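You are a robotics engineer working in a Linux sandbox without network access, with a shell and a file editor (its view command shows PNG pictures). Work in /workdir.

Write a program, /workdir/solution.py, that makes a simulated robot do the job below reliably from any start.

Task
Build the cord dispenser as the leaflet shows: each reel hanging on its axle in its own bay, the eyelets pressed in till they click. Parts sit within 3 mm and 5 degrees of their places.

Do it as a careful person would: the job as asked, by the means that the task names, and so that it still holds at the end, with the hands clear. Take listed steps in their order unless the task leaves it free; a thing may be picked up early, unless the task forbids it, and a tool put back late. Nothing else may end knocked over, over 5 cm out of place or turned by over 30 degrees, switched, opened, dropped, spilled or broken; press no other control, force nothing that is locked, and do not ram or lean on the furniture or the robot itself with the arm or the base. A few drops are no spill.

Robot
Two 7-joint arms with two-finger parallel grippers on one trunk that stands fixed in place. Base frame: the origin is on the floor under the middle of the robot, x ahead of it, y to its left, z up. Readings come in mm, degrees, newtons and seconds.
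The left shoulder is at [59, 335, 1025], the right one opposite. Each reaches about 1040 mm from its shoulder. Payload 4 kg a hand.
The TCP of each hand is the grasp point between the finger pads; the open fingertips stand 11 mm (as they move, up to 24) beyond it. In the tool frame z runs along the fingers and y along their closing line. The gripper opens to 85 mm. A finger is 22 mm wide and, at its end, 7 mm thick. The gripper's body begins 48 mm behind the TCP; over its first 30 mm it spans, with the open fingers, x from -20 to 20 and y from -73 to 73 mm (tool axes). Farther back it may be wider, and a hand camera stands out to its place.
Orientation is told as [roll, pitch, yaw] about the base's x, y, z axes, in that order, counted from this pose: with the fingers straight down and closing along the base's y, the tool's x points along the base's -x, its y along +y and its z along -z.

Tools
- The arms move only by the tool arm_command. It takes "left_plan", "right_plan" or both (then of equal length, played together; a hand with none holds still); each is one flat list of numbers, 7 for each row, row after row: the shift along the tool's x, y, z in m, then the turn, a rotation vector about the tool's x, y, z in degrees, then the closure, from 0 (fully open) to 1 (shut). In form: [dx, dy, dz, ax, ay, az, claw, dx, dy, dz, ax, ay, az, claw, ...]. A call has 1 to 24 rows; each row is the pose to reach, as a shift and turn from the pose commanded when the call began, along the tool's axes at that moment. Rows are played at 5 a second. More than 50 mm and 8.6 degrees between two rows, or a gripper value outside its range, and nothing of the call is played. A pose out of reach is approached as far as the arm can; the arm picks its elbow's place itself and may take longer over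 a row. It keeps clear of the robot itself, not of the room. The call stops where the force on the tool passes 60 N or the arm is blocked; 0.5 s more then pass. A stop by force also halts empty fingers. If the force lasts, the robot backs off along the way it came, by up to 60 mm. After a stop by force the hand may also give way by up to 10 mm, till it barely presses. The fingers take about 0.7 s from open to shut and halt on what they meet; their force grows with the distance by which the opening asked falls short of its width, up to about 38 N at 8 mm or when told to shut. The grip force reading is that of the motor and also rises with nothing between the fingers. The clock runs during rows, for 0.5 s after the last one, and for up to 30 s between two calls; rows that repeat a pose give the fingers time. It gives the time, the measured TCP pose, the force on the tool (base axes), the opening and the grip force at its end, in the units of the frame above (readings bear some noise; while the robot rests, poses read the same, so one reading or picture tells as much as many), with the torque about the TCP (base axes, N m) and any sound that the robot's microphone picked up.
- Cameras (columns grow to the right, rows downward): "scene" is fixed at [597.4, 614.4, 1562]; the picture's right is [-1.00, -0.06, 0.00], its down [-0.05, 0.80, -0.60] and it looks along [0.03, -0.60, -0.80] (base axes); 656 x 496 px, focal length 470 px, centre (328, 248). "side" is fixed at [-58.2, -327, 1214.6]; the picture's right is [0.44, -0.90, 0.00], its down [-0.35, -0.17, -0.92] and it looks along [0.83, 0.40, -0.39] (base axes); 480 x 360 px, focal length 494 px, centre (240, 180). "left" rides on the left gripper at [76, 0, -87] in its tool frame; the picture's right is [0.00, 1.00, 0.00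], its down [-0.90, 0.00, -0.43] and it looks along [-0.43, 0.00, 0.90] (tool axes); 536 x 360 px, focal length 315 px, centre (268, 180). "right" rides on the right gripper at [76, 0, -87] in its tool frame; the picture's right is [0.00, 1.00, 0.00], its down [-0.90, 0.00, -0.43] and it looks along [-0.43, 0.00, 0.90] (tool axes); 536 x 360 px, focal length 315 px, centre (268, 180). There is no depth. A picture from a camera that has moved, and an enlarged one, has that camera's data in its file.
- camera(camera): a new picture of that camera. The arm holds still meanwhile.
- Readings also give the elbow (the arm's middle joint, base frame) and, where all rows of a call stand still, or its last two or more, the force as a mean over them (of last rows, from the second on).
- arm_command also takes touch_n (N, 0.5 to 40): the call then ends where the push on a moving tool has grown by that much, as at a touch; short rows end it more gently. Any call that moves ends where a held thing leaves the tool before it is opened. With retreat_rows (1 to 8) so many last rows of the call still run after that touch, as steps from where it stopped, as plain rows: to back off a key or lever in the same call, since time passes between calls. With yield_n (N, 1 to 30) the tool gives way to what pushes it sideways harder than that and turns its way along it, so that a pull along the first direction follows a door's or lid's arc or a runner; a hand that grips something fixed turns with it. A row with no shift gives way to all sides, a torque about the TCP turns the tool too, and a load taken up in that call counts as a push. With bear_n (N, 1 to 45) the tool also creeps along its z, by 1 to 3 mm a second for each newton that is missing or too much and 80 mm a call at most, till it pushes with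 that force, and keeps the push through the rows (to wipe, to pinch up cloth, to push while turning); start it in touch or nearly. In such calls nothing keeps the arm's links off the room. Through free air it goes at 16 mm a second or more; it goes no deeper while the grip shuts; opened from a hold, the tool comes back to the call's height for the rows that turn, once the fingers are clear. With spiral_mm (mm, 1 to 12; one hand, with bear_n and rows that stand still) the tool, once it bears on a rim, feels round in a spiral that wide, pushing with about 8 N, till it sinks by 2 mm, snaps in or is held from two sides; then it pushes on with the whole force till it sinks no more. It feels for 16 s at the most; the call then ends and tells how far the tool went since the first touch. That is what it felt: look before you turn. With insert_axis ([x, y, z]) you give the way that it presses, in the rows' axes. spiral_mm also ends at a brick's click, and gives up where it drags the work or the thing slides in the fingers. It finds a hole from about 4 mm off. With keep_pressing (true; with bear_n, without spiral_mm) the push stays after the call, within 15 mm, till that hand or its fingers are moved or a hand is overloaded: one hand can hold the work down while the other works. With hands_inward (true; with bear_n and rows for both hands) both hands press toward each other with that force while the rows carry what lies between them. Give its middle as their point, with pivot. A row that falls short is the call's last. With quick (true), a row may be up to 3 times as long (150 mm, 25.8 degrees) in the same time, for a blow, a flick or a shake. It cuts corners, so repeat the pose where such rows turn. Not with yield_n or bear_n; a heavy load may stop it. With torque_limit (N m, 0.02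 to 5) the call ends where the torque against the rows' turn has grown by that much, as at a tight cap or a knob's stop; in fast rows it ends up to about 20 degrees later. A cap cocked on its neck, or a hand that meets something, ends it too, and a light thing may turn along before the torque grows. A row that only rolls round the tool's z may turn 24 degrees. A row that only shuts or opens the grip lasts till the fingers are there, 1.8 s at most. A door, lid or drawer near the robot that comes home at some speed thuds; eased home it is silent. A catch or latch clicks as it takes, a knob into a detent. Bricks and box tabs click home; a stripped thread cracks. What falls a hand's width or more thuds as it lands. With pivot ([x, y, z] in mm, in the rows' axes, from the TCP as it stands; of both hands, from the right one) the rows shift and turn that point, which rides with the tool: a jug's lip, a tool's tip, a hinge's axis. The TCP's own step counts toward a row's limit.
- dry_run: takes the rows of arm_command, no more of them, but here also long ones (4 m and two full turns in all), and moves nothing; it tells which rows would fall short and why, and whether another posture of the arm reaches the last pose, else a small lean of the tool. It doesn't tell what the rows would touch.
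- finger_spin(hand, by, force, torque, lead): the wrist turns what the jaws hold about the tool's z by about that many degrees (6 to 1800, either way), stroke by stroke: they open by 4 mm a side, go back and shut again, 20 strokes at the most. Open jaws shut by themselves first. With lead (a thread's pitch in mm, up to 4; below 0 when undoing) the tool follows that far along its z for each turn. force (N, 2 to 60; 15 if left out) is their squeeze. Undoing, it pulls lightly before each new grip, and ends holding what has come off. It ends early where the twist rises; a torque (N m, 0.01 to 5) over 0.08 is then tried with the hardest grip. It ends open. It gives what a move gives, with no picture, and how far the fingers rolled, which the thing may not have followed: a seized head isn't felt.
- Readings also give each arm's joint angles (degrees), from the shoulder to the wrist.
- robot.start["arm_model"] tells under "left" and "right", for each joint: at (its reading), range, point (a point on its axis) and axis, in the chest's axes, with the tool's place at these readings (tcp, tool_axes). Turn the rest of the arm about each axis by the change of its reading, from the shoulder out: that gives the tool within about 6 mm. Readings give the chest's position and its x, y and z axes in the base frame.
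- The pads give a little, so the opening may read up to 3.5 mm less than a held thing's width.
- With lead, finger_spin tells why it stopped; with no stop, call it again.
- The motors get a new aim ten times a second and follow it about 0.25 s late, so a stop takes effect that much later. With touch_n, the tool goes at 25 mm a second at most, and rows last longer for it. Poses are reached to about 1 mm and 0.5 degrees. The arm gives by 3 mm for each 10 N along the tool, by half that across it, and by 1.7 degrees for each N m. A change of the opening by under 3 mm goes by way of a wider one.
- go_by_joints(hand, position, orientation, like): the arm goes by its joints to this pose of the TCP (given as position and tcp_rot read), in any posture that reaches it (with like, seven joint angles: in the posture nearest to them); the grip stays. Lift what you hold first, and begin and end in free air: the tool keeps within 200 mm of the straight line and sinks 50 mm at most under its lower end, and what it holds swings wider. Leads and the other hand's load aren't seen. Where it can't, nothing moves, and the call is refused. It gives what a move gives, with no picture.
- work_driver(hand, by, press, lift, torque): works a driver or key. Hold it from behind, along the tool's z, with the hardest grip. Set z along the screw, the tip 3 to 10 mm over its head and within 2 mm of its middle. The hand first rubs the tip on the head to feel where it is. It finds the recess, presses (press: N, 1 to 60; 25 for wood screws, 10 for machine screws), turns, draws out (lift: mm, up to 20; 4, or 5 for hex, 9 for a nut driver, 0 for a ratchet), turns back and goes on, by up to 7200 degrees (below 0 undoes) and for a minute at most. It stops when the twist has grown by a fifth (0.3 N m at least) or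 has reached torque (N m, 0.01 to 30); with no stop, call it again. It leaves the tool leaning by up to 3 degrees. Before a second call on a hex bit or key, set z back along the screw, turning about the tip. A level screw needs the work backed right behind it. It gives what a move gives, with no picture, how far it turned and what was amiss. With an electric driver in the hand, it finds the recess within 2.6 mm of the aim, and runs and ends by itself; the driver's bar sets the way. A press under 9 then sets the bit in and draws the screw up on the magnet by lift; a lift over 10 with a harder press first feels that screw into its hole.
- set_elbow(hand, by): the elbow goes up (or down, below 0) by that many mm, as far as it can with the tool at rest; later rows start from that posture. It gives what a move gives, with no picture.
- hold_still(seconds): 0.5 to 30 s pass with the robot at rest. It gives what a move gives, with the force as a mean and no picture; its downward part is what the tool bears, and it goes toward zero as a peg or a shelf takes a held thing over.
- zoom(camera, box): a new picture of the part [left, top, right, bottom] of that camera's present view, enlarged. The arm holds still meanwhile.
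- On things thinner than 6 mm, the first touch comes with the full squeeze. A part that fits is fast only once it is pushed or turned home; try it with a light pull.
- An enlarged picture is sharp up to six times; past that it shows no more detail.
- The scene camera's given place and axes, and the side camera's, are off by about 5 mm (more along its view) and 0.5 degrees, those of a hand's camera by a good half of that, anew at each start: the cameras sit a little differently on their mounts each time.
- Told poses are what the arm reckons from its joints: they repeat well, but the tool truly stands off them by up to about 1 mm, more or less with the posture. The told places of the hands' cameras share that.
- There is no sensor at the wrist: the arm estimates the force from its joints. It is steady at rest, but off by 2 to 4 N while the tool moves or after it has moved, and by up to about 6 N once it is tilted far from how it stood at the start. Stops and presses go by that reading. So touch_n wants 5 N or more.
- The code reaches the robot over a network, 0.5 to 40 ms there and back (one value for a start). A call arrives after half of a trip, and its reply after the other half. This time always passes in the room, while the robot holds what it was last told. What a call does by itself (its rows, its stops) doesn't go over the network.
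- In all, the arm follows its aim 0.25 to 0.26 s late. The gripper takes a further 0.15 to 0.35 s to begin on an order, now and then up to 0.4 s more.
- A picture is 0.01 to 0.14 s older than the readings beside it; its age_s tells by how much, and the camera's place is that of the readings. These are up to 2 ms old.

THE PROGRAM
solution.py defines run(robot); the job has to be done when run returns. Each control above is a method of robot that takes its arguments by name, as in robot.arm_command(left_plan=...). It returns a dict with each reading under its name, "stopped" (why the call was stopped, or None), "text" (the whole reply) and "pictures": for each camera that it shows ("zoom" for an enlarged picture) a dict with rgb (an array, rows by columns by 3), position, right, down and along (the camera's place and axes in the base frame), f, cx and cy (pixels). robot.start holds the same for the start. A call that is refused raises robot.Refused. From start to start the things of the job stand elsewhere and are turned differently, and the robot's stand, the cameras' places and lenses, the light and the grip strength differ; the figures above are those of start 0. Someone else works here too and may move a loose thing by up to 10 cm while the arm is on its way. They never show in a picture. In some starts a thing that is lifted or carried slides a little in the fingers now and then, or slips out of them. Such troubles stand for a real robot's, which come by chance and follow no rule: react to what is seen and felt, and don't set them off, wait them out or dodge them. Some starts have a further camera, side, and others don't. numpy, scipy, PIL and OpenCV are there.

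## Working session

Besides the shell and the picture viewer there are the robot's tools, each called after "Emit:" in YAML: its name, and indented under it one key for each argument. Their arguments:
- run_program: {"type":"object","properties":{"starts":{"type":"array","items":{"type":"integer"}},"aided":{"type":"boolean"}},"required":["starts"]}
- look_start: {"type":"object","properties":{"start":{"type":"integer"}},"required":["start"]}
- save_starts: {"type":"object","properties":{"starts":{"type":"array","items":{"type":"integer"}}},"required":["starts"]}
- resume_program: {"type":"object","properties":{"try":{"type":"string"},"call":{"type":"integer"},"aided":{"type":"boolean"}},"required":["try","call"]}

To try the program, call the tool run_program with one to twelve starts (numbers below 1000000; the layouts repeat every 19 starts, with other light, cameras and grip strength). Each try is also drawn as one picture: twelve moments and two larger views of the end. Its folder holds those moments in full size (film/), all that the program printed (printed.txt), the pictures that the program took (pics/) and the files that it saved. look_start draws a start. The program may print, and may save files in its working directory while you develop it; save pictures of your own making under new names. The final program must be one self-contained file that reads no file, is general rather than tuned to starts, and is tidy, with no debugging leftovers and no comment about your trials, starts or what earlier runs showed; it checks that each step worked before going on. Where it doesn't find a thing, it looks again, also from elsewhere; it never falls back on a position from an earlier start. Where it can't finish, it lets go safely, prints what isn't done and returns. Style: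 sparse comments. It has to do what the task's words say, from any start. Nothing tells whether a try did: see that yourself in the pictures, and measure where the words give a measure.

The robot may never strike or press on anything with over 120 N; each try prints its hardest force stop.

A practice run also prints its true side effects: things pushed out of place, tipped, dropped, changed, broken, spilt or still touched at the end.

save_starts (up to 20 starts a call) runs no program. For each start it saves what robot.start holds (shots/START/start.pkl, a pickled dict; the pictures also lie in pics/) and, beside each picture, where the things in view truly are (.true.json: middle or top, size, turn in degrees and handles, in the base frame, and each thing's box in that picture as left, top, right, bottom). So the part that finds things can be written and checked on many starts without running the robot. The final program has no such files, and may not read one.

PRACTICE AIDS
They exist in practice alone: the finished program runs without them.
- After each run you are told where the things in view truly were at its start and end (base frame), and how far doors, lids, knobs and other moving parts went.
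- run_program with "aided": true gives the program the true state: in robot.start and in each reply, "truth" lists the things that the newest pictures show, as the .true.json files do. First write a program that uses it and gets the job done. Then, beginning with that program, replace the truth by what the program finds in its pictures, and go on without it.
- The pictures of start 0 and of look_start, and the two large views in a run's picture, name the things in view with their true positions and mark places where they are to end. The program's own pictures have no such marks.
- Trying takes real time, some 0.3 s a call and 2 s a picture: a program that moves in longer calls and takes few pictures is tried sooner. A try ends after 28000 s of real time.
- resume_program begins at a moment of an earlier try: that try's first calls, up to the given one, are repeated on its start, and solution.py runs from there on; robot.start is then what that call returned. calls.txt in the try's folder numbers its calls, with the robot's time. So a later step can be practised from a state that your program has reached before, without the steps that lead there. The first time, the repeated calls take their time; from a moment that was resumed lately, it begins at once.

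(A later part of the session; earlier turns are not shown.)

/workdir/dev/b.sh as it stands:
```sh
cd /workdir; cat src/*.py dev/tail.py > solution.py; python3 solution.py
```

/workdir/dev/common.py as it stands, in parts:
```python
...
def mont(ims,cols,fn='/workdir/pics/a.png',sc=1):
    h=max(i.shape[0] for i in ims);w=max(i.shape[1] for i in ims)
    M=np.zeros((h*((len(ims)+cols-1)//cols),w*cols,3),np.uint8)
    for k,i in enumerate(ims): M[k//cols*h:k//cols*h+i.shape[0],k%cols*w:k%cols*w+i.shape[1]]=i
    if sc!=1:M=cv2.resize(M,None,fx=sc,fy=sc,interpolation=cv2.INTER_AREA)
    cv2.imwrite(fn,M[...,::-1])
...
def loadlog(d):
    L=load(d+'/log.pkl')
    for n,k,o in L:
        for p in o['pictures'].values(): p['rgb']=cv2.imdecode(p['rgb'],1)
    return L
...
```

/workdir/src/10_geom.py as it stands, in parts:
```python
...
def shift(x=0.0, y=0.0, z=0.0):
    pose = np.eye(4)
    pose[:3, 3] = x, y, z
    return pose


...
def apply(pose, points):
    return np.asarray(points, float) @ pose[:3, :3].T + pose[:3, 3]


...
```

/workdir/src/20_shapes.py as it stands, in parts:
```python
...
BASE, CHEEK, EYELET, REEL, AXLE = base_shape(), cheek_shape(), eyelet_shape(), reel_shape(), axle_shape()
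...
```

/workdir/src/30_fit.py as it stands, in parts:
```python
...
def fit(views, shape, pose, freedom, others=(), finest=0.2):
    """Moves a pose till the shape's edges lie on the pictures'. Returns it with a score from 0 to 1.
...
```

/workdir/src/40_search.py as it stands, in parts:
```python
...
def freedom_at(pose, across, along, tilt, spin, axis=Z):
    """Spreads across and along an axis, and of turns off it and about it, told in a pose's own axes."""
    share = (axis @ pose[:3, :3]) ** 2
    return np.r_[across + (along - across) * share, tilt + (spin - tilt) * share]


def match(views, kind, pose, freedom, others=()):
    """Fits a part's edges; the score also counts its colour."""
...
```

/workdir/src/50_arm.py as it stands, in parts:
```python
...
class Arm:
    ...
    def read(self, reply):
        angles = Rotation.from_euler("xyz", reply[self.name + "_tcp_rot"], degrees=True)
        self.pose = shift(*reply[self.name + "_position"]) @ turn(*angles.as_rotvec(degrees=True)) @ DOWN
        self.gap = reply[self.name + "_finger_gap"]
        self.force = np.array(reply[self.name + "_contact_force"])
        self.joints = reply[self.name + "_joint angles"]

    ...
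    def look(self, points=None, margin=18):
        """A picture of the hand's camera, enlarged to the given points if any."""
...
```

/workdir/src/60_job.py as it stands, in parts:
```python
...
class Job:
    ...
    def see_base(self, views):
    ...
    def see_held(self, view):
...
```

```bash
cd /workdir && cat src/60_job.py
```

```text
# ---------------------------------------------------------------- the job

def pinch(point, width, lean, yaw=0.0):
    """The tool pose that holds a part at point with the lower ends of its pads, leaning about the closing line."""
    return shift(*point) @ turn(z=yaw) @ turn(y=-lean) @ DOWN @ shift(z=7 - fingertip(width))


def dip(lean):
    """How far the fingertips reach below the point of a pinch."""
    return 4 + 3 * np.cos(np.radians(lean)) + 8 * abs(np.sin(np.radians(lean)))


class Handling:
    """How a sort of part is held and put in its place.

    width: between the pads; spare: extra opening; grasps: (cost, tool pose in the part's frame);
    twins: turns that leave the part the same; entry: the height above its seat at which it engages;
    press: how far the hand aims past the seat; force: the push at which the hand stops.
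    """

    def __init__(self, width, spare, grasps, twins, entry=0, press=0, force=8):
        self.width, self.spare, self.grasps, self.twins = width, spare, grasps, twins
        self.entry, self.press, self.force = entry, press, force


HALF_TURNS = [turn(), turn(z=180)]
LEANS = range(-35, 36, 5)
HANDLING = {
    CHEEK: Handling(18, 16, [(abs(lean - 5) / 12, pinch((0, 0, 50), 18, lean) @ shift(z=7)) for lean in LEANS],
                    HALF_TURNS, 10, 6, 28),
    EYELET: Handling(18, 14, [(abs(lean) / 6, pinch((0, 0, 1.5 + dip(lean)), 18, lean)) for lean in range(0, 21, 5)],
                     [turn(z=yaw) for yaw in range(0, 360, 15)], 8, 9, 35),
    REEL: Handling(46, 26, [(abs(lean - 5) / 12, pinch((0, 0, 14.5 + dip(lean)), 46, lean)) for lean in LEANS],
                   HALF_TURNS, 18, 0, 6),
    AXLE: Handling(10, 16, [(abs(roll) / 8, turn(y=roll) @ pinch((0, -34.5, 0), 10, 0, -90)) for roll in range(-20, 21, 5)],
                   HALF_TURNS),
    **dict.fromkeys((TIE_RAIL, GUIDE_RAIL), Handling(
        22, 14, [(abs(lean) / 8 + abs(y) / 10, pinch((0, y, 2), 22, lean, 90))
                 for lean in range(-24, 25, 4) for y in (-7, 0, 7)], HALF_TURNS, 11, 3, 14)),
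}


class Part:
    def __init__(self, kind, pose):
        self.kind, self.shape, self.pose = kind, kind.shape, pose
        self.seat = None


class Job:
    def __init__(self, robot):
        self.robot = robot
        self.arms = [Arm(robot, "left"), Arm(robot, "right")]
        self.arm = self.arms[1]
        self.base, self.parts, self.table = None, [], TABLE
        self.assembly = KINDS["base"]
        self.held = self.in_hand = None

    # ------------------------------------------------------------ moving about

    def things(self, *but):
        return [(BASE, self.base)] * ("base" not in but) + [
            (part.shape, part.pose) for part in self.parts if part not in but]

    def clearance(self, pose, gap, *but):
        skin = apply(pose, hand_shape(gap).skin)
        room = skin[:, 2].min() - self.table
        skin = skin[skin[:, 2] < self.table + 110]
        for shape, at in self.things(*but) if len(skin) else ():
            local = apply(inv(at), skin)
            local = local[((local > shape.corners.min(0) - 8) & (local < shape.corners.max(0) + 8)).all(1)]
            room = min(room, shape.distance(local).min(initial=8))
        return room

    def overhead(self, pose):
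        """The pose raised till the hand and its load pass over everything on the table."""
        points = hand_shape(0).corners
        if self.held:
            points = np.vstack([points, apply(self.in_hand, self.held.shape.corners)])
        top = max([apply(part.pose, part.shape.corners)[:, 2].max() for part in self.parts
                   if part is not self.held] + [self.table + 70])
        return raised(pose, max(0, top + 14 - apply(pose, points)[:, 2].min()))

    def travel(self, goal):
        arm, step = self.arm, 30 if self.held else 45
        offset = to_twist(inv(arm.aim) @ goal)
        if norm((place(goal) - place(arm.aim))[:2]) > 25 or norm(offset[3:]) > 12:
            for via in (self.overhead(arm.aim), self.overhead(goal)):
                if not np.allclose(via, arm.aim) and not np.allclose(via, goal):
                    arm.move(via, step)
        arm.move(goal, step)

    def park(self, arm):
        self.arm = arm
        self.travel(level((470, arm.side * 470, 1080), arm.side * 45) @ DOWN)

    def use(self, arm):
        if arm is not self.arm:
            self.park(self.arm)
            self.arm = arm
        return arm

    # ------------------------------------------------------------ looking

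    def view_of(self, spot, distance, avoid=()):
        arm = self.use(min(self.arms, key=lambda a: norm(spot - a.shoulder) - 120 * (a is self.arm)))
        arm.grip(OPEN)
        self.travel(arm.viewpoint(spot, distance, avoid))
        return arm.look()

    def survey(self):
        for arm in self.arms:
            arm.calibrate()
        self.park(self.arms[0])
        self.arm = self.arms[1]
        views = [self.view_of(np.array([x, y, TABLE + 20]), 340) for x, y in (
            (620, -230), (790, -200), (740, 30), (590, 30), (620, 310), (810, 290))]
        self.base = detect(views[2:4], KINDS["base"], KINDS["base"].rests, 3)[0][1]
        self.base = level(place(self.base), wrap(heading(self.base), 180))
        for name, count, some in (("cheek", 4, views[3:]), ("tie rail", 1, views[3:4]), ("guide rail", 1, views[3:4]), ("eyelet", 3, views[4:]),
                            *((colour + " reel", 1, views[:2]) for colour in BAYS), ("axle", 3, views[:2])):
            kind = KINDS[name]
            for score, pose in detect(some, kind, kind.rests[:1], count + 4):
                if count and score > kind.good and not self.taken(kind, pose):
                    self.parts.append(Part(kind, pose))
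                    dbg(name, score, place(pose), heading(pose))
                    count -= 1

    def taken(self, kind, pose, *but):
        points = apply(pose, kind.inner)
        return any(np.mean(shape.distance(apply(inv(at), points)) < 2) > 0.25 for shape, at in self.things(*but))

    def see_base(self, views):
        loose = [(part.shape, part.pose) for part in self.parts if part.seat is None]
        pose, score = fit(views, self.assembly.shape, level(place(self.base), heading(self.base)), (2, 2, 1, 0.15, 0.15, 0.8), loose)
        dbg('  base', score, to_twist(pose))
        if score < 0.42:
            raise Setback("the base is not where it was")
        self.base = pose
        for part in self.parts:
            if part.seat is not None:
                part.pose = pose @ part.seat

    def see_part(self, part, views, spread=2.5):
        pose, score = match(views, part.kind, part.pose, freedom_at(part.pose, spread, 0.8, 0.3, spread), self.things(part))
        moved = norm(apply(pose, part.shape.corners) - apply(part.pose, part.shape.corners), axis=1).max()
        dbg('  see', part.kind.name, score, moved, place(pose), heading(pose))
        if score < part.kind.good * 0.85:
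            raise Setback(f"the {part.kind.name} is not where it was")
        part.pose = pose
        return moved

    def see_held(self, view):
        part, tool = self.held, self.arm.pose
        guess = tool @ self.in_hand
        pose, score = match([view], part.kind, guess, freedom_at(guess, 2, 0.4, 0.4, 2, tool[:3, 1]))
        dbg('  held', score, to_twist(inv(guess) @ pose), 'gap', self.arm.gap)
        if score < part.kind.good * 0.7:
            raise Setback(f"the {part.kind.name} has shifted in the hand")
        part.pose, self.in_hand = pose, inv(tool) @ pose

    # ------------------------------------------------------------ picking

    def plan(self, part, target):
        """The easiest (arm, part's pose, grasp, target's twin) for taking a part to target."""
        how, options = HANDLING[part.shape], []
        for arm, (cost, grasp) in itertools.product(self.arms, how.grasps):
            def effort(pose):
                return (max(arm.strain(pose), arm.strain(raised(pose, 40)))
                        + abs(arm.posture(pose)[2] - 125) / 80)
            starts = [(effort(part.pose @ twin @ grasp), twin) for twin in how.twins]
            ends = [(effort(target @ twin @ grasp), twin) for twin in how.twins]
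            options += [(cost + a + b + (arm is not self.arm), arm, part.pose @ first, grasp, last)
                        for (a, first), (b, last) in itertools.product(starts, ends) if a + b < np.inf]
        best, least = None, np.inf
        for cost, arm, pose, grasp, twin in sorted(options, key=lambda option: option[0])[:250]:
            if cost < least:
                room = min(self.clearance(pose @ grasp, how.width + how.spare, part) - 1,
                           self.clearance(raised(target @ twin @ grasp, 2), how.width + 8, part))
                if cost + 2 * max(0, 1 - room) < least:
                    best, least = (arm, pose, grasp, twin), cost + 2 * max(0, 1 - room)
        if best is None:
            raise Setback(f"the {part.kind.name} is out of reach")
        dbg(' plan', part.kind.name, best[0].name, least, lean_of(best[1] @ best[2]), np.array(best[0].posture(best[1] @ best[2])), np.array(best[0].posture(target @ best[3] @ best[2])))
        return best

    def hover(self, part, grasp):
        """Brings the open hand just above its grasp and finds the part exactly."""
        how, arm = HANDLING[part.shape], self.arm
        for _ in range(4):
            goal = part.pose @ grasp
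            height = apply(part.pose, part.shape.corners)[:, 2].max() + 14 - apply(goal, hand_shape(0).corners)[:, 2].min()
            self.travel(raised(goal, height))
            arm.grip(how.width + how.spare)
            if self.see_part(part, [arm.look(apply(part.pose, part.shape.corners))]) < 4:
                return
        raise Setback(f"the {part.kind.name} does not keep still")

    def reach_down(self, goal):
        self.arm.trim()
        if self.arm.feel(goal, 8, 5):
            raise Setback("the hand met something on its way down")

    def take(self, part, grasp):
        how, arm = HANDLING[part.shape], self.arm
        self.reach_down(part.pose @ grasp)
        arm.grip(0)
        dbg('  gap', arm.gap, arm.force, to_twist(inv(part.pose @ grasp) @ arm.pose))
        if not how.width - 5 < arm.gap < how.width + 2:
            raise Setback(f"the fingers missed the {part.kind.name}")
        self.held, self.in_hand = part, inv(grasp)
        arm.move(raised(arm.aim, 14), 5)

    def let_go(self):
        arm = self.arm
        arm.grip(HANDLING[self.held.shape].width + 9)
        self.held.pose, self.held = arm.pose @ self.in_hand, None

    # ------------------------------------------------------------ mounting

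    def put(self, seat, twin):
        part, arm, how = self.held, self.arm, HANDLING[self.held.shape]

        def goal():
            return self.base @ seat @ twin @ inv(self.in_hand)

        self.travel(self.overhead(goal()))
        for height in (how.entry + 12, how.entry + 4, None):
            view = arm.look()
            self.see_held(view)
            self.see_base([view])
            dbg('  off', to_twist(inv(self.base @ seat) @ part.pose @ inv(twin)))
            arm.trim()
            if height:
                arm.move(raised(goal(), height), 20 if height > how.entry + 5 else 4)
        arm.move(raised(goal(), how.entry + 1), 2)
        free = arm.force
        stopped = arm.feel(raised(goal(), -how.press), how.force, 1.5)
        dbg('  down', stopped, to_twist(inv(self.base @ seat) @ arm.pose @ self.in_hand @ inv(twin)), arm.force - free)
        if not stopped:
            arm.move(goal(), 4)
        self.let_go()
        arm.move(raised(arm.aim, 50), 20)
        view = arm.look()
        self.see_base([view])
        self.see_part(part, [view])
        dbg('  result', to_twist(inv(self.base @ seat) @ part.pose @ inv(twin)))
        part.seat = seat
        whole = Shape(6)
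        for shape, offset in [(BASE, 0 * Z)] + [(p.shape, place(p.seat)) for p in self.parts if p.seat is not None]:
            whole.add(shape, offset)
        self.assembly = Kind("base", whole, "walnut", 0.4, KINDS["base"].rests)

    def choose(self, name):
        return min((p for p in self.parts if p.kind.name == name and p.seat is None), key=lambda p: norm(place(p.pose) - place(self.base)))

    def mount(self, name, seat):
        part = self.choose(name)
        arm, part.pose, grasp, twin = self.plan(part, self.base @ seat)
        self.use(arm)
        self.hover(part, grasp)
        if part.shape is REEL:
            self.reach_down(part.pose @ grasp)
            arm.grip(44)
            arm.grip(OPEN)
            lean = np.degrees(np.arcsin(grasp[0, 2]))
            self.reach_down(part.pose @ pinch((0, 0, 0), 63, lean))
            arm.grip(61)
            dbg('  squeeze', arm.gap)
            arm.grip(72)
            arm.move(part.pose @ grasp, 8)
        self.take(part, grasp)
        self.put(seat, twin)

    def thread(self, colour):
        reel, axle = self.choose(colour + " reel"), self.choose("axle")
        reel.pose = level(place(reel.pose), wrap(heading(reel.pose), 180))
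        arm, axle.pose, grasp, twin = self.plan(axle, reel.pose)
        reel.pose = reel.pose @ twin
        self.use(arm)
        self.hover(axle, grasp)
        self.take(axle, grasp)

        def goal(y):
            return reel.pose @ shift(y=y) @ inv(self.in_hand)

        self.travel(raised(goal(-35), 60))
        view = arm.look()
        self.see_held(view)
        self.see_part(reel, [view])
        arm.move(raised(goal(-62), 45))
        arm.move(goal(-62), 20)
        self.see_held(arm.look(apply(arm.pose @ self.in_hand, AXLE.corners)))
        self.in_hand = inv(grasp)
        arm.trim()
        arm.move(goal(-56), 3)
        for y in (-45, -1.5):
            arm.trim()
            dbg('  in', arm.feel(goal(y), 6, 4), to_twist(inv(reel.pose) @ arm.pose @ self.in_hand))
        self.let_go()
        arm.move(goal(-15), 8)
        self.parts.remove(axle)


def run(robot):
    job = Job(robot)
    job.survey()
    for y in SLOTS:
        job.mount("cheek", shift(0, y, 10))
    job.mount("tie rail", shift(PIN_X, 0, 40))
    job.mount("guide rail", shift(-PIN_X, 0, 40))
    for y in BAYS.values():
        job.mount("eyelet", shift(-PIN_X, -y, 54))
    for colour, y in BAYS.items():
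        job.thread(colour)
        job.mount(colour + " reel", shift(0, y, 66))
```

```bash
cd /workdir && tail -45 runs/007_start0/dbg.txt | cut -c1-220; cat > /tmp/a.py <<'E'
exec(open('/workdir/dev/common.py').read())
L=loadlog('/workdir/runs/007_start0')
ims=[]
for i in range(140,len(L)):
    n,k,o=L[i]
    if o['pictures']:
        print(i,n); ims.append(list(o['pictures'].values())[0]['rgb'])
mont(ims[-4:],2)
E
python3 /tmp/a.py
```

```text
[117]   base 0.65 [718.43  19.15 738.09  -0.15   0.2    2.56]
[117]   off [ 1.07  0.63 16.44  0.05 -0.12  0.07]
[119]   down False [ 0.43 -0.06  1.54 -0.45 -0.22 -0.1 ] [0.3 1.1 5.4]
[123]   base 0.72 [717.35  19.87 737.29  -0.07   0.38   2.62]
[123]   see tie rail 0.77 0.52 [763.04  21.11 777.39] 2.68
[123]   result [ 0.43 -0.89  0.4   0.15 -0.31  0.06]
[123]  plan guide rail left 2.55 [ 0.02 -0.13  0.  ] [545.69  55.89  31.29] [697.08  79.21  47.82]
[128]   see guide rail 0.63 5.05 [530.22  55.47 752.04] -4.34
[130]   see guide rail 0.64 0.88 [530.85  54.88 752.03] -4.35
[132]   gap 22.0 [-0.8 -0.6 -1.1] [-0.1  -0.36  0.07 -0.08 -0.15  0.05]
[136]   held 0.57 [-0.11  0.29  0.1   0.04 -0.03  0.1 ] gap 22.0
[136]   base 0.66 [718.47  19.04 738.84  -0.15  -0.22   2.65]
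[136]   off [-0.15  0.81 58.3   0.29  0.59 -0.25]
[138]   held 0.58 [-0.03  0.02 -0.01  0.04 -0.02  0.  ] gap 22.0
[138]   base 0.55 [717.9   19.03 739.32   0.09  -0.1    3.  ]
[138]   off [ 0.84  0.36 22.8  -0.42 -0.05 -0.1 ]
[140]   held 0.59 [-0.02 -0.05  0.09 -0.13  0.02  0.02] gap 22.0
[140]   base 0.53 [717.87  19.47 739.02   0.1   -0.06   2.9 ]
[140]   off [-0.33 -0.4  15.38 -0.06 -0.07 -0.08]
[142]   down False [ 0.08  0.02 -0.72 -0.16 -0.07 -0.08] [0.9 1.4 2.9]
[146]   base 0.67 [718.13  19.43 737.75  -0.18  -0.3    2.58]
[146]   see guide rail 0.65 1.44 [672.48  17.52 777.38] 2.72
[146]   result [-0.49  0.02 -0.14  0.16  0.3   0.13]
[146]  plan eyelet left 1.74 [ 5.   -8.69  0.  ] [634.64  60.41 125.28] [687.65  71.91 126.56]
[151]   see eyelet 0.71 0.32 [740.44 369.74 752.83] 30.0
[153]   gap 17.6 [-1.2 -2.1  0. ] [-0.07  0.36  0.02 -0.08  0.19 -0.19]
[157]   held 0.2 [ 2.85 -0.07 -2.11  0.26  2.93 -0.  ] gap 17.6
[157] Traceback (most recent call last):
  File "solution.py", line 1087, in run
    _run(_L)
    ~~~~^^^^
  File "solution.py", line 1045, in run
    job.mount("eyelet", shift(-PIN_X, -y, 54))
    ~~~~~~~~~^^^^^^^^^^^^^^^^^^^^^^^^^^^^^^^^^
  File "solution.py", line 1005, in mount
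    self.put(seat, twin)
    ~~~~~~~~^^^^^^^^^^^^
  File "solution.py", line 962, in put
    self.see_held(view)
    ~~~~~~~~~~~~~^^^^^^
  File "solution.py", line 891, in see_held
    raise Setback(f"the {part.kind.name} has shifted in the hand")
<run_path>.Setback: the eyelet has shifted in the hand

[157] real 214.4 cpu 27.64
140 camera
146 camera
151 zoom
157 camera
```

View /workdir/pics/a.png

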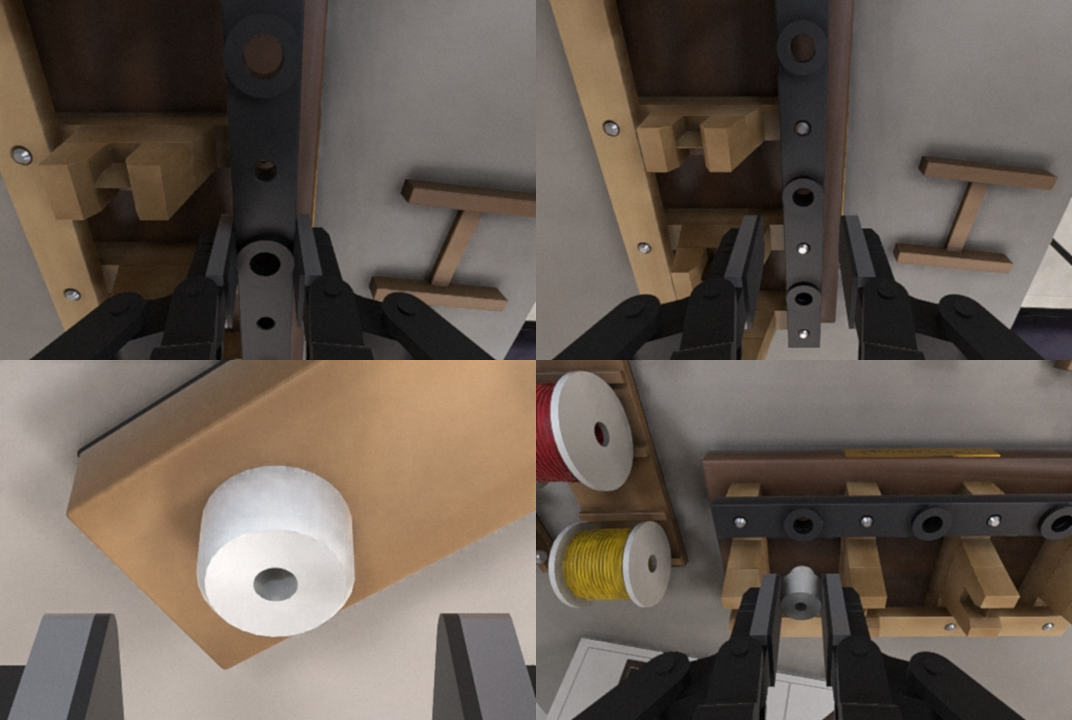

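```bash
cd /workdir && cat > /tmp/a.py <<'E'
exec(open('/workdir/dev/common.py').read())
L=loadlog('/workdir/runs/007_start0')
im=list(L[157][2]['pictures'].values())[0]['rgb']
c=cv2.resize(im[190:280,215:315],None,fx=6,fy=6,interpolation=cv2.INTER_CUBIC)
mont([c],1)
E
python3 /tmp/a.py; tail -8 runs/007_start0/calls.txt | cut -c1-200; ls runs/007_start0
```

```text
150 213.4 s arm_command
151 213.5 s zoom
152 215.1 s arm_command
153 216.6 s arm_command
154 217.7 s arm_command
155 219.2 s arm_command
156 223.3 s arm_command
157 223.3 s camera
calls.txt
dbg.txt
film
film.png
log.pkl
pics
printed.txt
solution.py
```

View /workdir/pics/a.png

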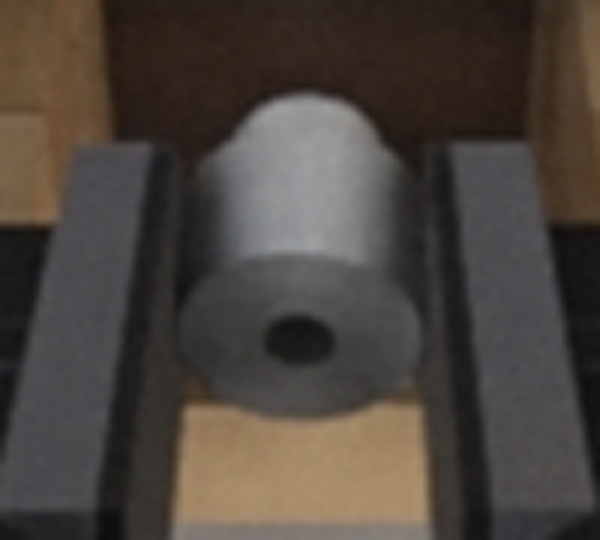

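```bash
cd /workdir && python3 - <<'E'
import re
p='src/60_job.py';s=open(p).read()
s=s.replace("HALF_TURNS, 10, 6, 28)","HALF_TURNS, 12, 6, 28)")
s=s.replace("shift(0, y, 10))","shift(0, y, 8))").replace("0, 40))","0, 38))").replace("-y, 54))","-y, 52))")
s=s.replace("pose, score = match([view], part.kind, guess, freedom_at(guess, 2, 0.4, 0.4, 2, tool[:3, 1]))",
 "pose, score = fit([view], part.shape, guess, freedom_at(guess, 2, 0.4, 0.4, 2, tool[:3, 1]) * part.kind.telling)")
s=s.replace("""            view = arm.look()
            self.see_held(view)
            self.see_base([view])""","""            view = arm.look()
            self.see_held(arm.look(apply(arm.pose @ self.in_hand, EYELET.corners)) if part.shape is EYELET else view)
            self.see_base([view])""")
s=s.replace("for yaw in range(0, 360, 15)], 8, 9, 35)","for yaw in range(0, 360, 15)], 11, 14, 35)")
open(p,'w').write(s)
E
sh dev/b.sh
```

```text
(no output)
```

Emit:
run_program:
  starts: [0]
  aided: true

```text
start 0: the program ran to its end; ended at 483 s after 359 calls; force stops 0; side effects: none; picture: runs/008_start0/film.png
truly, at the start (base frame, mm): dispenser base middle [717.0, 20.0, 750.0], turned -87.0 degrees; side cheek middle [617.0, 215.0, 775.0], turned -102.0 degrees; side cheek middle [611.0, 274.0, 775.0], turned -87.0 degrees; side cheek middle [861.0, 216.0, 775.0], turned -83.0 degrees; side cheek middle [864.0, 268.0, 775.0], turned -96.0 degrees; steel axle middle [623.0, -275.0, 761.0], turned -176.0 degrees; red reel middle [638.0, -178.0, 776.0], turned -177.0 degrees; steel axle middle [678.0, -271.0, 761.0], turned -176.0 degrees; yellow reel middle [722.0, -173.0, 776.0], turned -177.0 degrees; steel axle middle [733.0, -267.0, 761.0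], turned -176.0 degrees; blue reel middle [553.0, -183.0, 776.0], turned -177.0 degrees; guide rail middle [528.0, 57.0, 759.0], turned -94.0 degrees; tie rail middle [582.0, 53.0, 757.0], turned -94.0 degrees; cord eyelet middle [649.0, 411.0, 755.0], turned -115.0 degrees; cord eyelet middle [695.0, 391.0, 755.0], turned -115.0 degrees; cord eyelet middle [740.0, 370.0, 755.0], turned -115.0 degrees
truly, at the end (base frame, mm): dispenser base middle [716.0, 20.0, 750.0], turned -87.0 degrees; side cheek middle [720.0, -85.0, 783.0], turned 93.0 degrees; side cheek middle [713.0, 55.0, 783.0], turned -87.0 degrees; side cheek middle [717.0, -15.0, 783.0], turned -87.0 degrees; side cheek middle [710.0, 125.0, 783.0], turned -87.0 degrees; steel axle middle [719.0, -49.0, 804.0], turned -177.0 degrees; red reel middle [712.0, 90.0, 803.0], turned -177.0 degrees; steel axle middle [715.0, 20.0, 804.0], turned -177.0 degrees; yellow reel middle [714.0, 21.0, 803.0], turned -177.0 degrees; steel axle middle [712.0, 91.0, 804.0], turned -177.0 degrees; blue reel middle [719.0, -49.0, 803.0], turned -177.0 degrees; guide rail middle [670.0, 18.0, 785.0], turned -87.0 degrees; tie rail middle [760.0, 22.0, 783.0], turned -87.0 degrees; cord eyelet middle [667.0, 88.0, 793.0], turned -128.0 degrees; cord eyelet middle [670.0, 18.0, 793.0], turned -142.0 degrees; cord eyelet middle [674.0, -52.0, 793.0], turned -142.0 degrees
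```

```bash
cd /workdir && grep -n -v -E "  base |  held " runs/008_start0/dbg.txt | sed -n '/plan eyelet/,$p' | cut -d: -f2- | cut -c1-200
```

```text
[147]  plan eyelet left 1.73 [ 5.01 -8.69  0.  ] [634.31  60.36 125.25] [687.22  71.83 126.29]
[152]   see eyelet 0.72 0.31 [740.42 369.78 752.69] 30.0
[154]   gap 17.6 [0.5 0.  0.9] [-0.11  0.54 -0.11 -0.15  0.1   0.01]
[159]   off [ 3.23 -1.   47.62 -0.8   2.28  0.01]
[162]   off [-0.34  0.24 22.59 -0.09  0.34 -0.09]
[165]   off [-0.63  0.26 14.67 -0.31 -0.22 -0.06]
[167] TEXT ['heard: snap']
[167]   down False [ 2.28  0.04 -2.8   0.08 -0.62  0.02] [-0.4  2.5 13.9]
[171]   see eyelet 0.66 3.36 [672.69 -53.09 793.26] 2.73
[171]   result [-1.14 -0.33  1.17  0.2  -0.07  0.1 ]
[171]  plan eyelet left 0.47 [ 0.01 -0.03  0.  ] [640.41  67.62 119.49] [695.04  79.97 122.17]
[175]   see eyelet 0.75 0.53 [694.59 390.32 752.93] 45.0
[177]   gap 18.1 [-1.5  0.3 -0.2] [-0.26 -0.25  0.02 -0.03  0.12  0.2 ]
[182]   off [ 0.78  0.53 45.45 -0.18  2.05 -0.23]
[185]   off [ 0.76 -0.02 22.8  -0.02  0.79 -0.13]
[188]   off [ 0.68 -0.23 15.32 -0.08 -0.04 -0.06]
[190] TEXT ['heard: snap']
[190]   down False [ 2.78  0.46 -4.07 -0.29 -0.41  0.02] [ 0.8  1.  12.1]
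[194]   see eyelet 0.58 2.2 [670.58  18.17 791.24] 17.58
[194]   result [ 0.45  0.4  -0.58 -0.06 -0.27  0.05]
[194]  plan eyelet left 0.11 [ 0.02 -0.01  0.  ] [597.83  62.13 131.72] [662.75  74.03 122.97]
[198]   see eyelet 0.76 0.48 [649.32 411.3  752.91] 30.0
[200]   gap 17.6 [0.8 0.2 0.1] [ 0.54  0.45  0.61  0.11 -0.11 -0.4 ]
[205]   off [ 3.17  0.54 48.26 -0.47  2.15  0.16]
[208]   off [ 0.36 -0.27 22.04 -0.51  0.83  0.36]
[211]   off [ 0.57 -0.26 14.21 -0.29 -0.07 -0.19]
[213]   down False [ 1.52  0.23 -3.56 -0.07 -0.53 -0.19] [-1.1  2.2 14. ]
[214] TEXT ['heard: snap']
[217]   see eyelet 0.64 1.77 [665.39  87.91 793.37] 17.42
[217]   result [-1.03  0.41  1.79  0.08  0.06 -0.41]
[217]  plan axle right 3.48 [-0.01 -0.    0.  ] [681.76  74.32  75.76] [597.5   63.34  56.01]
[222]   see axle 0.59 2.67 [ 732.92 -266.4   761.77] 4.44
[224]   gap 9.7 [0.8 0.8 2.1] [ 0.28 -0.07 -0.79 -0.1   0.08  0.34]
[229]   see red reel 0.84 1.27 [ 637.55 -177.44  775.73] 3.21
[234]   in False [  0.49 -45.4    0.08   0.08   0.1    0.09]
[235]   in False [ 0.22 -1.94  0.58 -0.02  0.1   0.09]
[237]  plan red reel right 1.66 [  1.43 -19.95   0.  ] [497.71  42.8  113.38] [692.24  67.12 127.32]
[242]   see red reel 0.78 0.71 [ 637.03 -177.34  776.1 ] 3.29
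[247]   squeeze 62.9
[251]   gap 46.1 [-0.1  0.9 -0.5] [ 0.01 -0.11  0.41 -0.03  0.1  -0.14]
[255]   off [ 0.19 -0.27 54.27  0.21 -0.39 -0.01]
[257]   off [-0.01  0.01 30.05  0.25  0.12  0.02]
[259]   off [ 0.59 -0.4  22.52 -0.44  0.09 -0.03]
[261]   down False [-0.14  0.31 -0.28  0.12  0.09 -0.02] [-0.3 -0.4  0.7]
[265]   see red reel 0.82 3.1 [711.34  90.45 802.8 ] 2.74
[265]   result [ 0.41  0.45 -2.95  0.06  0.16  0.  ]
[265]  plan axle right 2.42 [-0.01 -0.    0.  ] [626.79  65.7   68.65] [682.11  75.53  67.57]
[269]   see axle 0.37 3.04 [ 677.51 -270.31  760.94] 4.71
[271]   gap 9.7 [0.7 1.8 1.5] [-0.13 -0.25 -0.19 -0.   -0.16  0.21]
[276]   see yellow reel 0.82 0.78 [ 722.13 -172.68  775.44] 3.29
[281]   in False [  0.05 -45.29   0.21  -0.07  -0.1    0.11]
[282]   in False [-0.34 -1.6  -0.09 -0.07 -0.1   0.11]
[284]  plan yellow reel right 1.1 [  1.12 -14.96   0.  ] [606.42  53.32 138.53] [680.7   68.02 133.05]
[289]   see yellow reel 0.67 0.99 [ 721.76 -173.18  775.95] 3.14
[294]   squeeze 62.9
[298]   gap 46.1 [ 1.5  1.1 -1. ] [ 0.23  0.4   0.81 -0.23  0.1  -0.15]
[302]   off [-0.74  0.05 67.23 -0.39 -0.1  -0.13]
[304]   off [ 0.18 -0.07 29.31  0.05 -0.06  0.41]
[306]   off [-0.1  -0.13 21.92  0.01 -0.07 -0.12]
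[308]   down False [-0.68  0.44  0.02  0.01 -0.07 -0.12] [0.  0.9 0.1]
[312]   see yellow reel 0.76 3.71 [713.26  20.55 802.38] 2.95
[312]   result [-1.05  0.51 -2.92  0.16 -0.17  0.19]
[312]  plan axle right 2.78 [ 0.  0. -0.] [570.04  58.85  62.43] [514.29  54.91  44.95]
[316]   see axle 0.51 0.96 [ 622.63 -275.58  760.15] 4.85
[318]   gap 9.7 [0.  1.4 0.9] [-0.28 -0.77 -0.55  0.2  -0.08 -0.25]
[323]   see blue reel 0.85 1.19 [ 552.21 -182.06  776.11] 3.32
[328]   in False [  0.42 -45.5    0.14  -0.3    0.    -0.12]
[329]   in False [ 0.83 -1.41 -0.29  0.2   0.    0.28]
[331]  plan blue reel right 0.69 [ 0.87 -9.97  0.  ] [470.91  47.06 118.59] [676.74  70.51 140.54]
[336]   see blue reel 0.9 0.66 [ 552.13 -182.58  776.03] 3.21
[341]   squeeze 62.9
[345]   gap 46.1 [0.9 0.4 0.4] [ 0.29 -0.43  1.14  0.05 -0.2  -0.1 ]
[349]   off [ 0.38 -0.2  69.43 -0.1  -0.11 -0.11]
[351]   off [-0.06 -0.6  30.44  0.14 -0.24 -0.07]
[353]   off [-0.16 -0.24 21.91  0.08 -0.25  0.02]
[355]   down False [ 0.02  0.2   0.59  0.08  0.15 -0.08] [ 0.3 -1.  -0.3]
[359]   see blue reel 0.79 3.18 [718.34 -49.31 803.29] 2.88
[359]   result [ 0.76  0.48 -3.39  0.11  0.32  0.13]
[359] real 487.7 cpu 35.27
```

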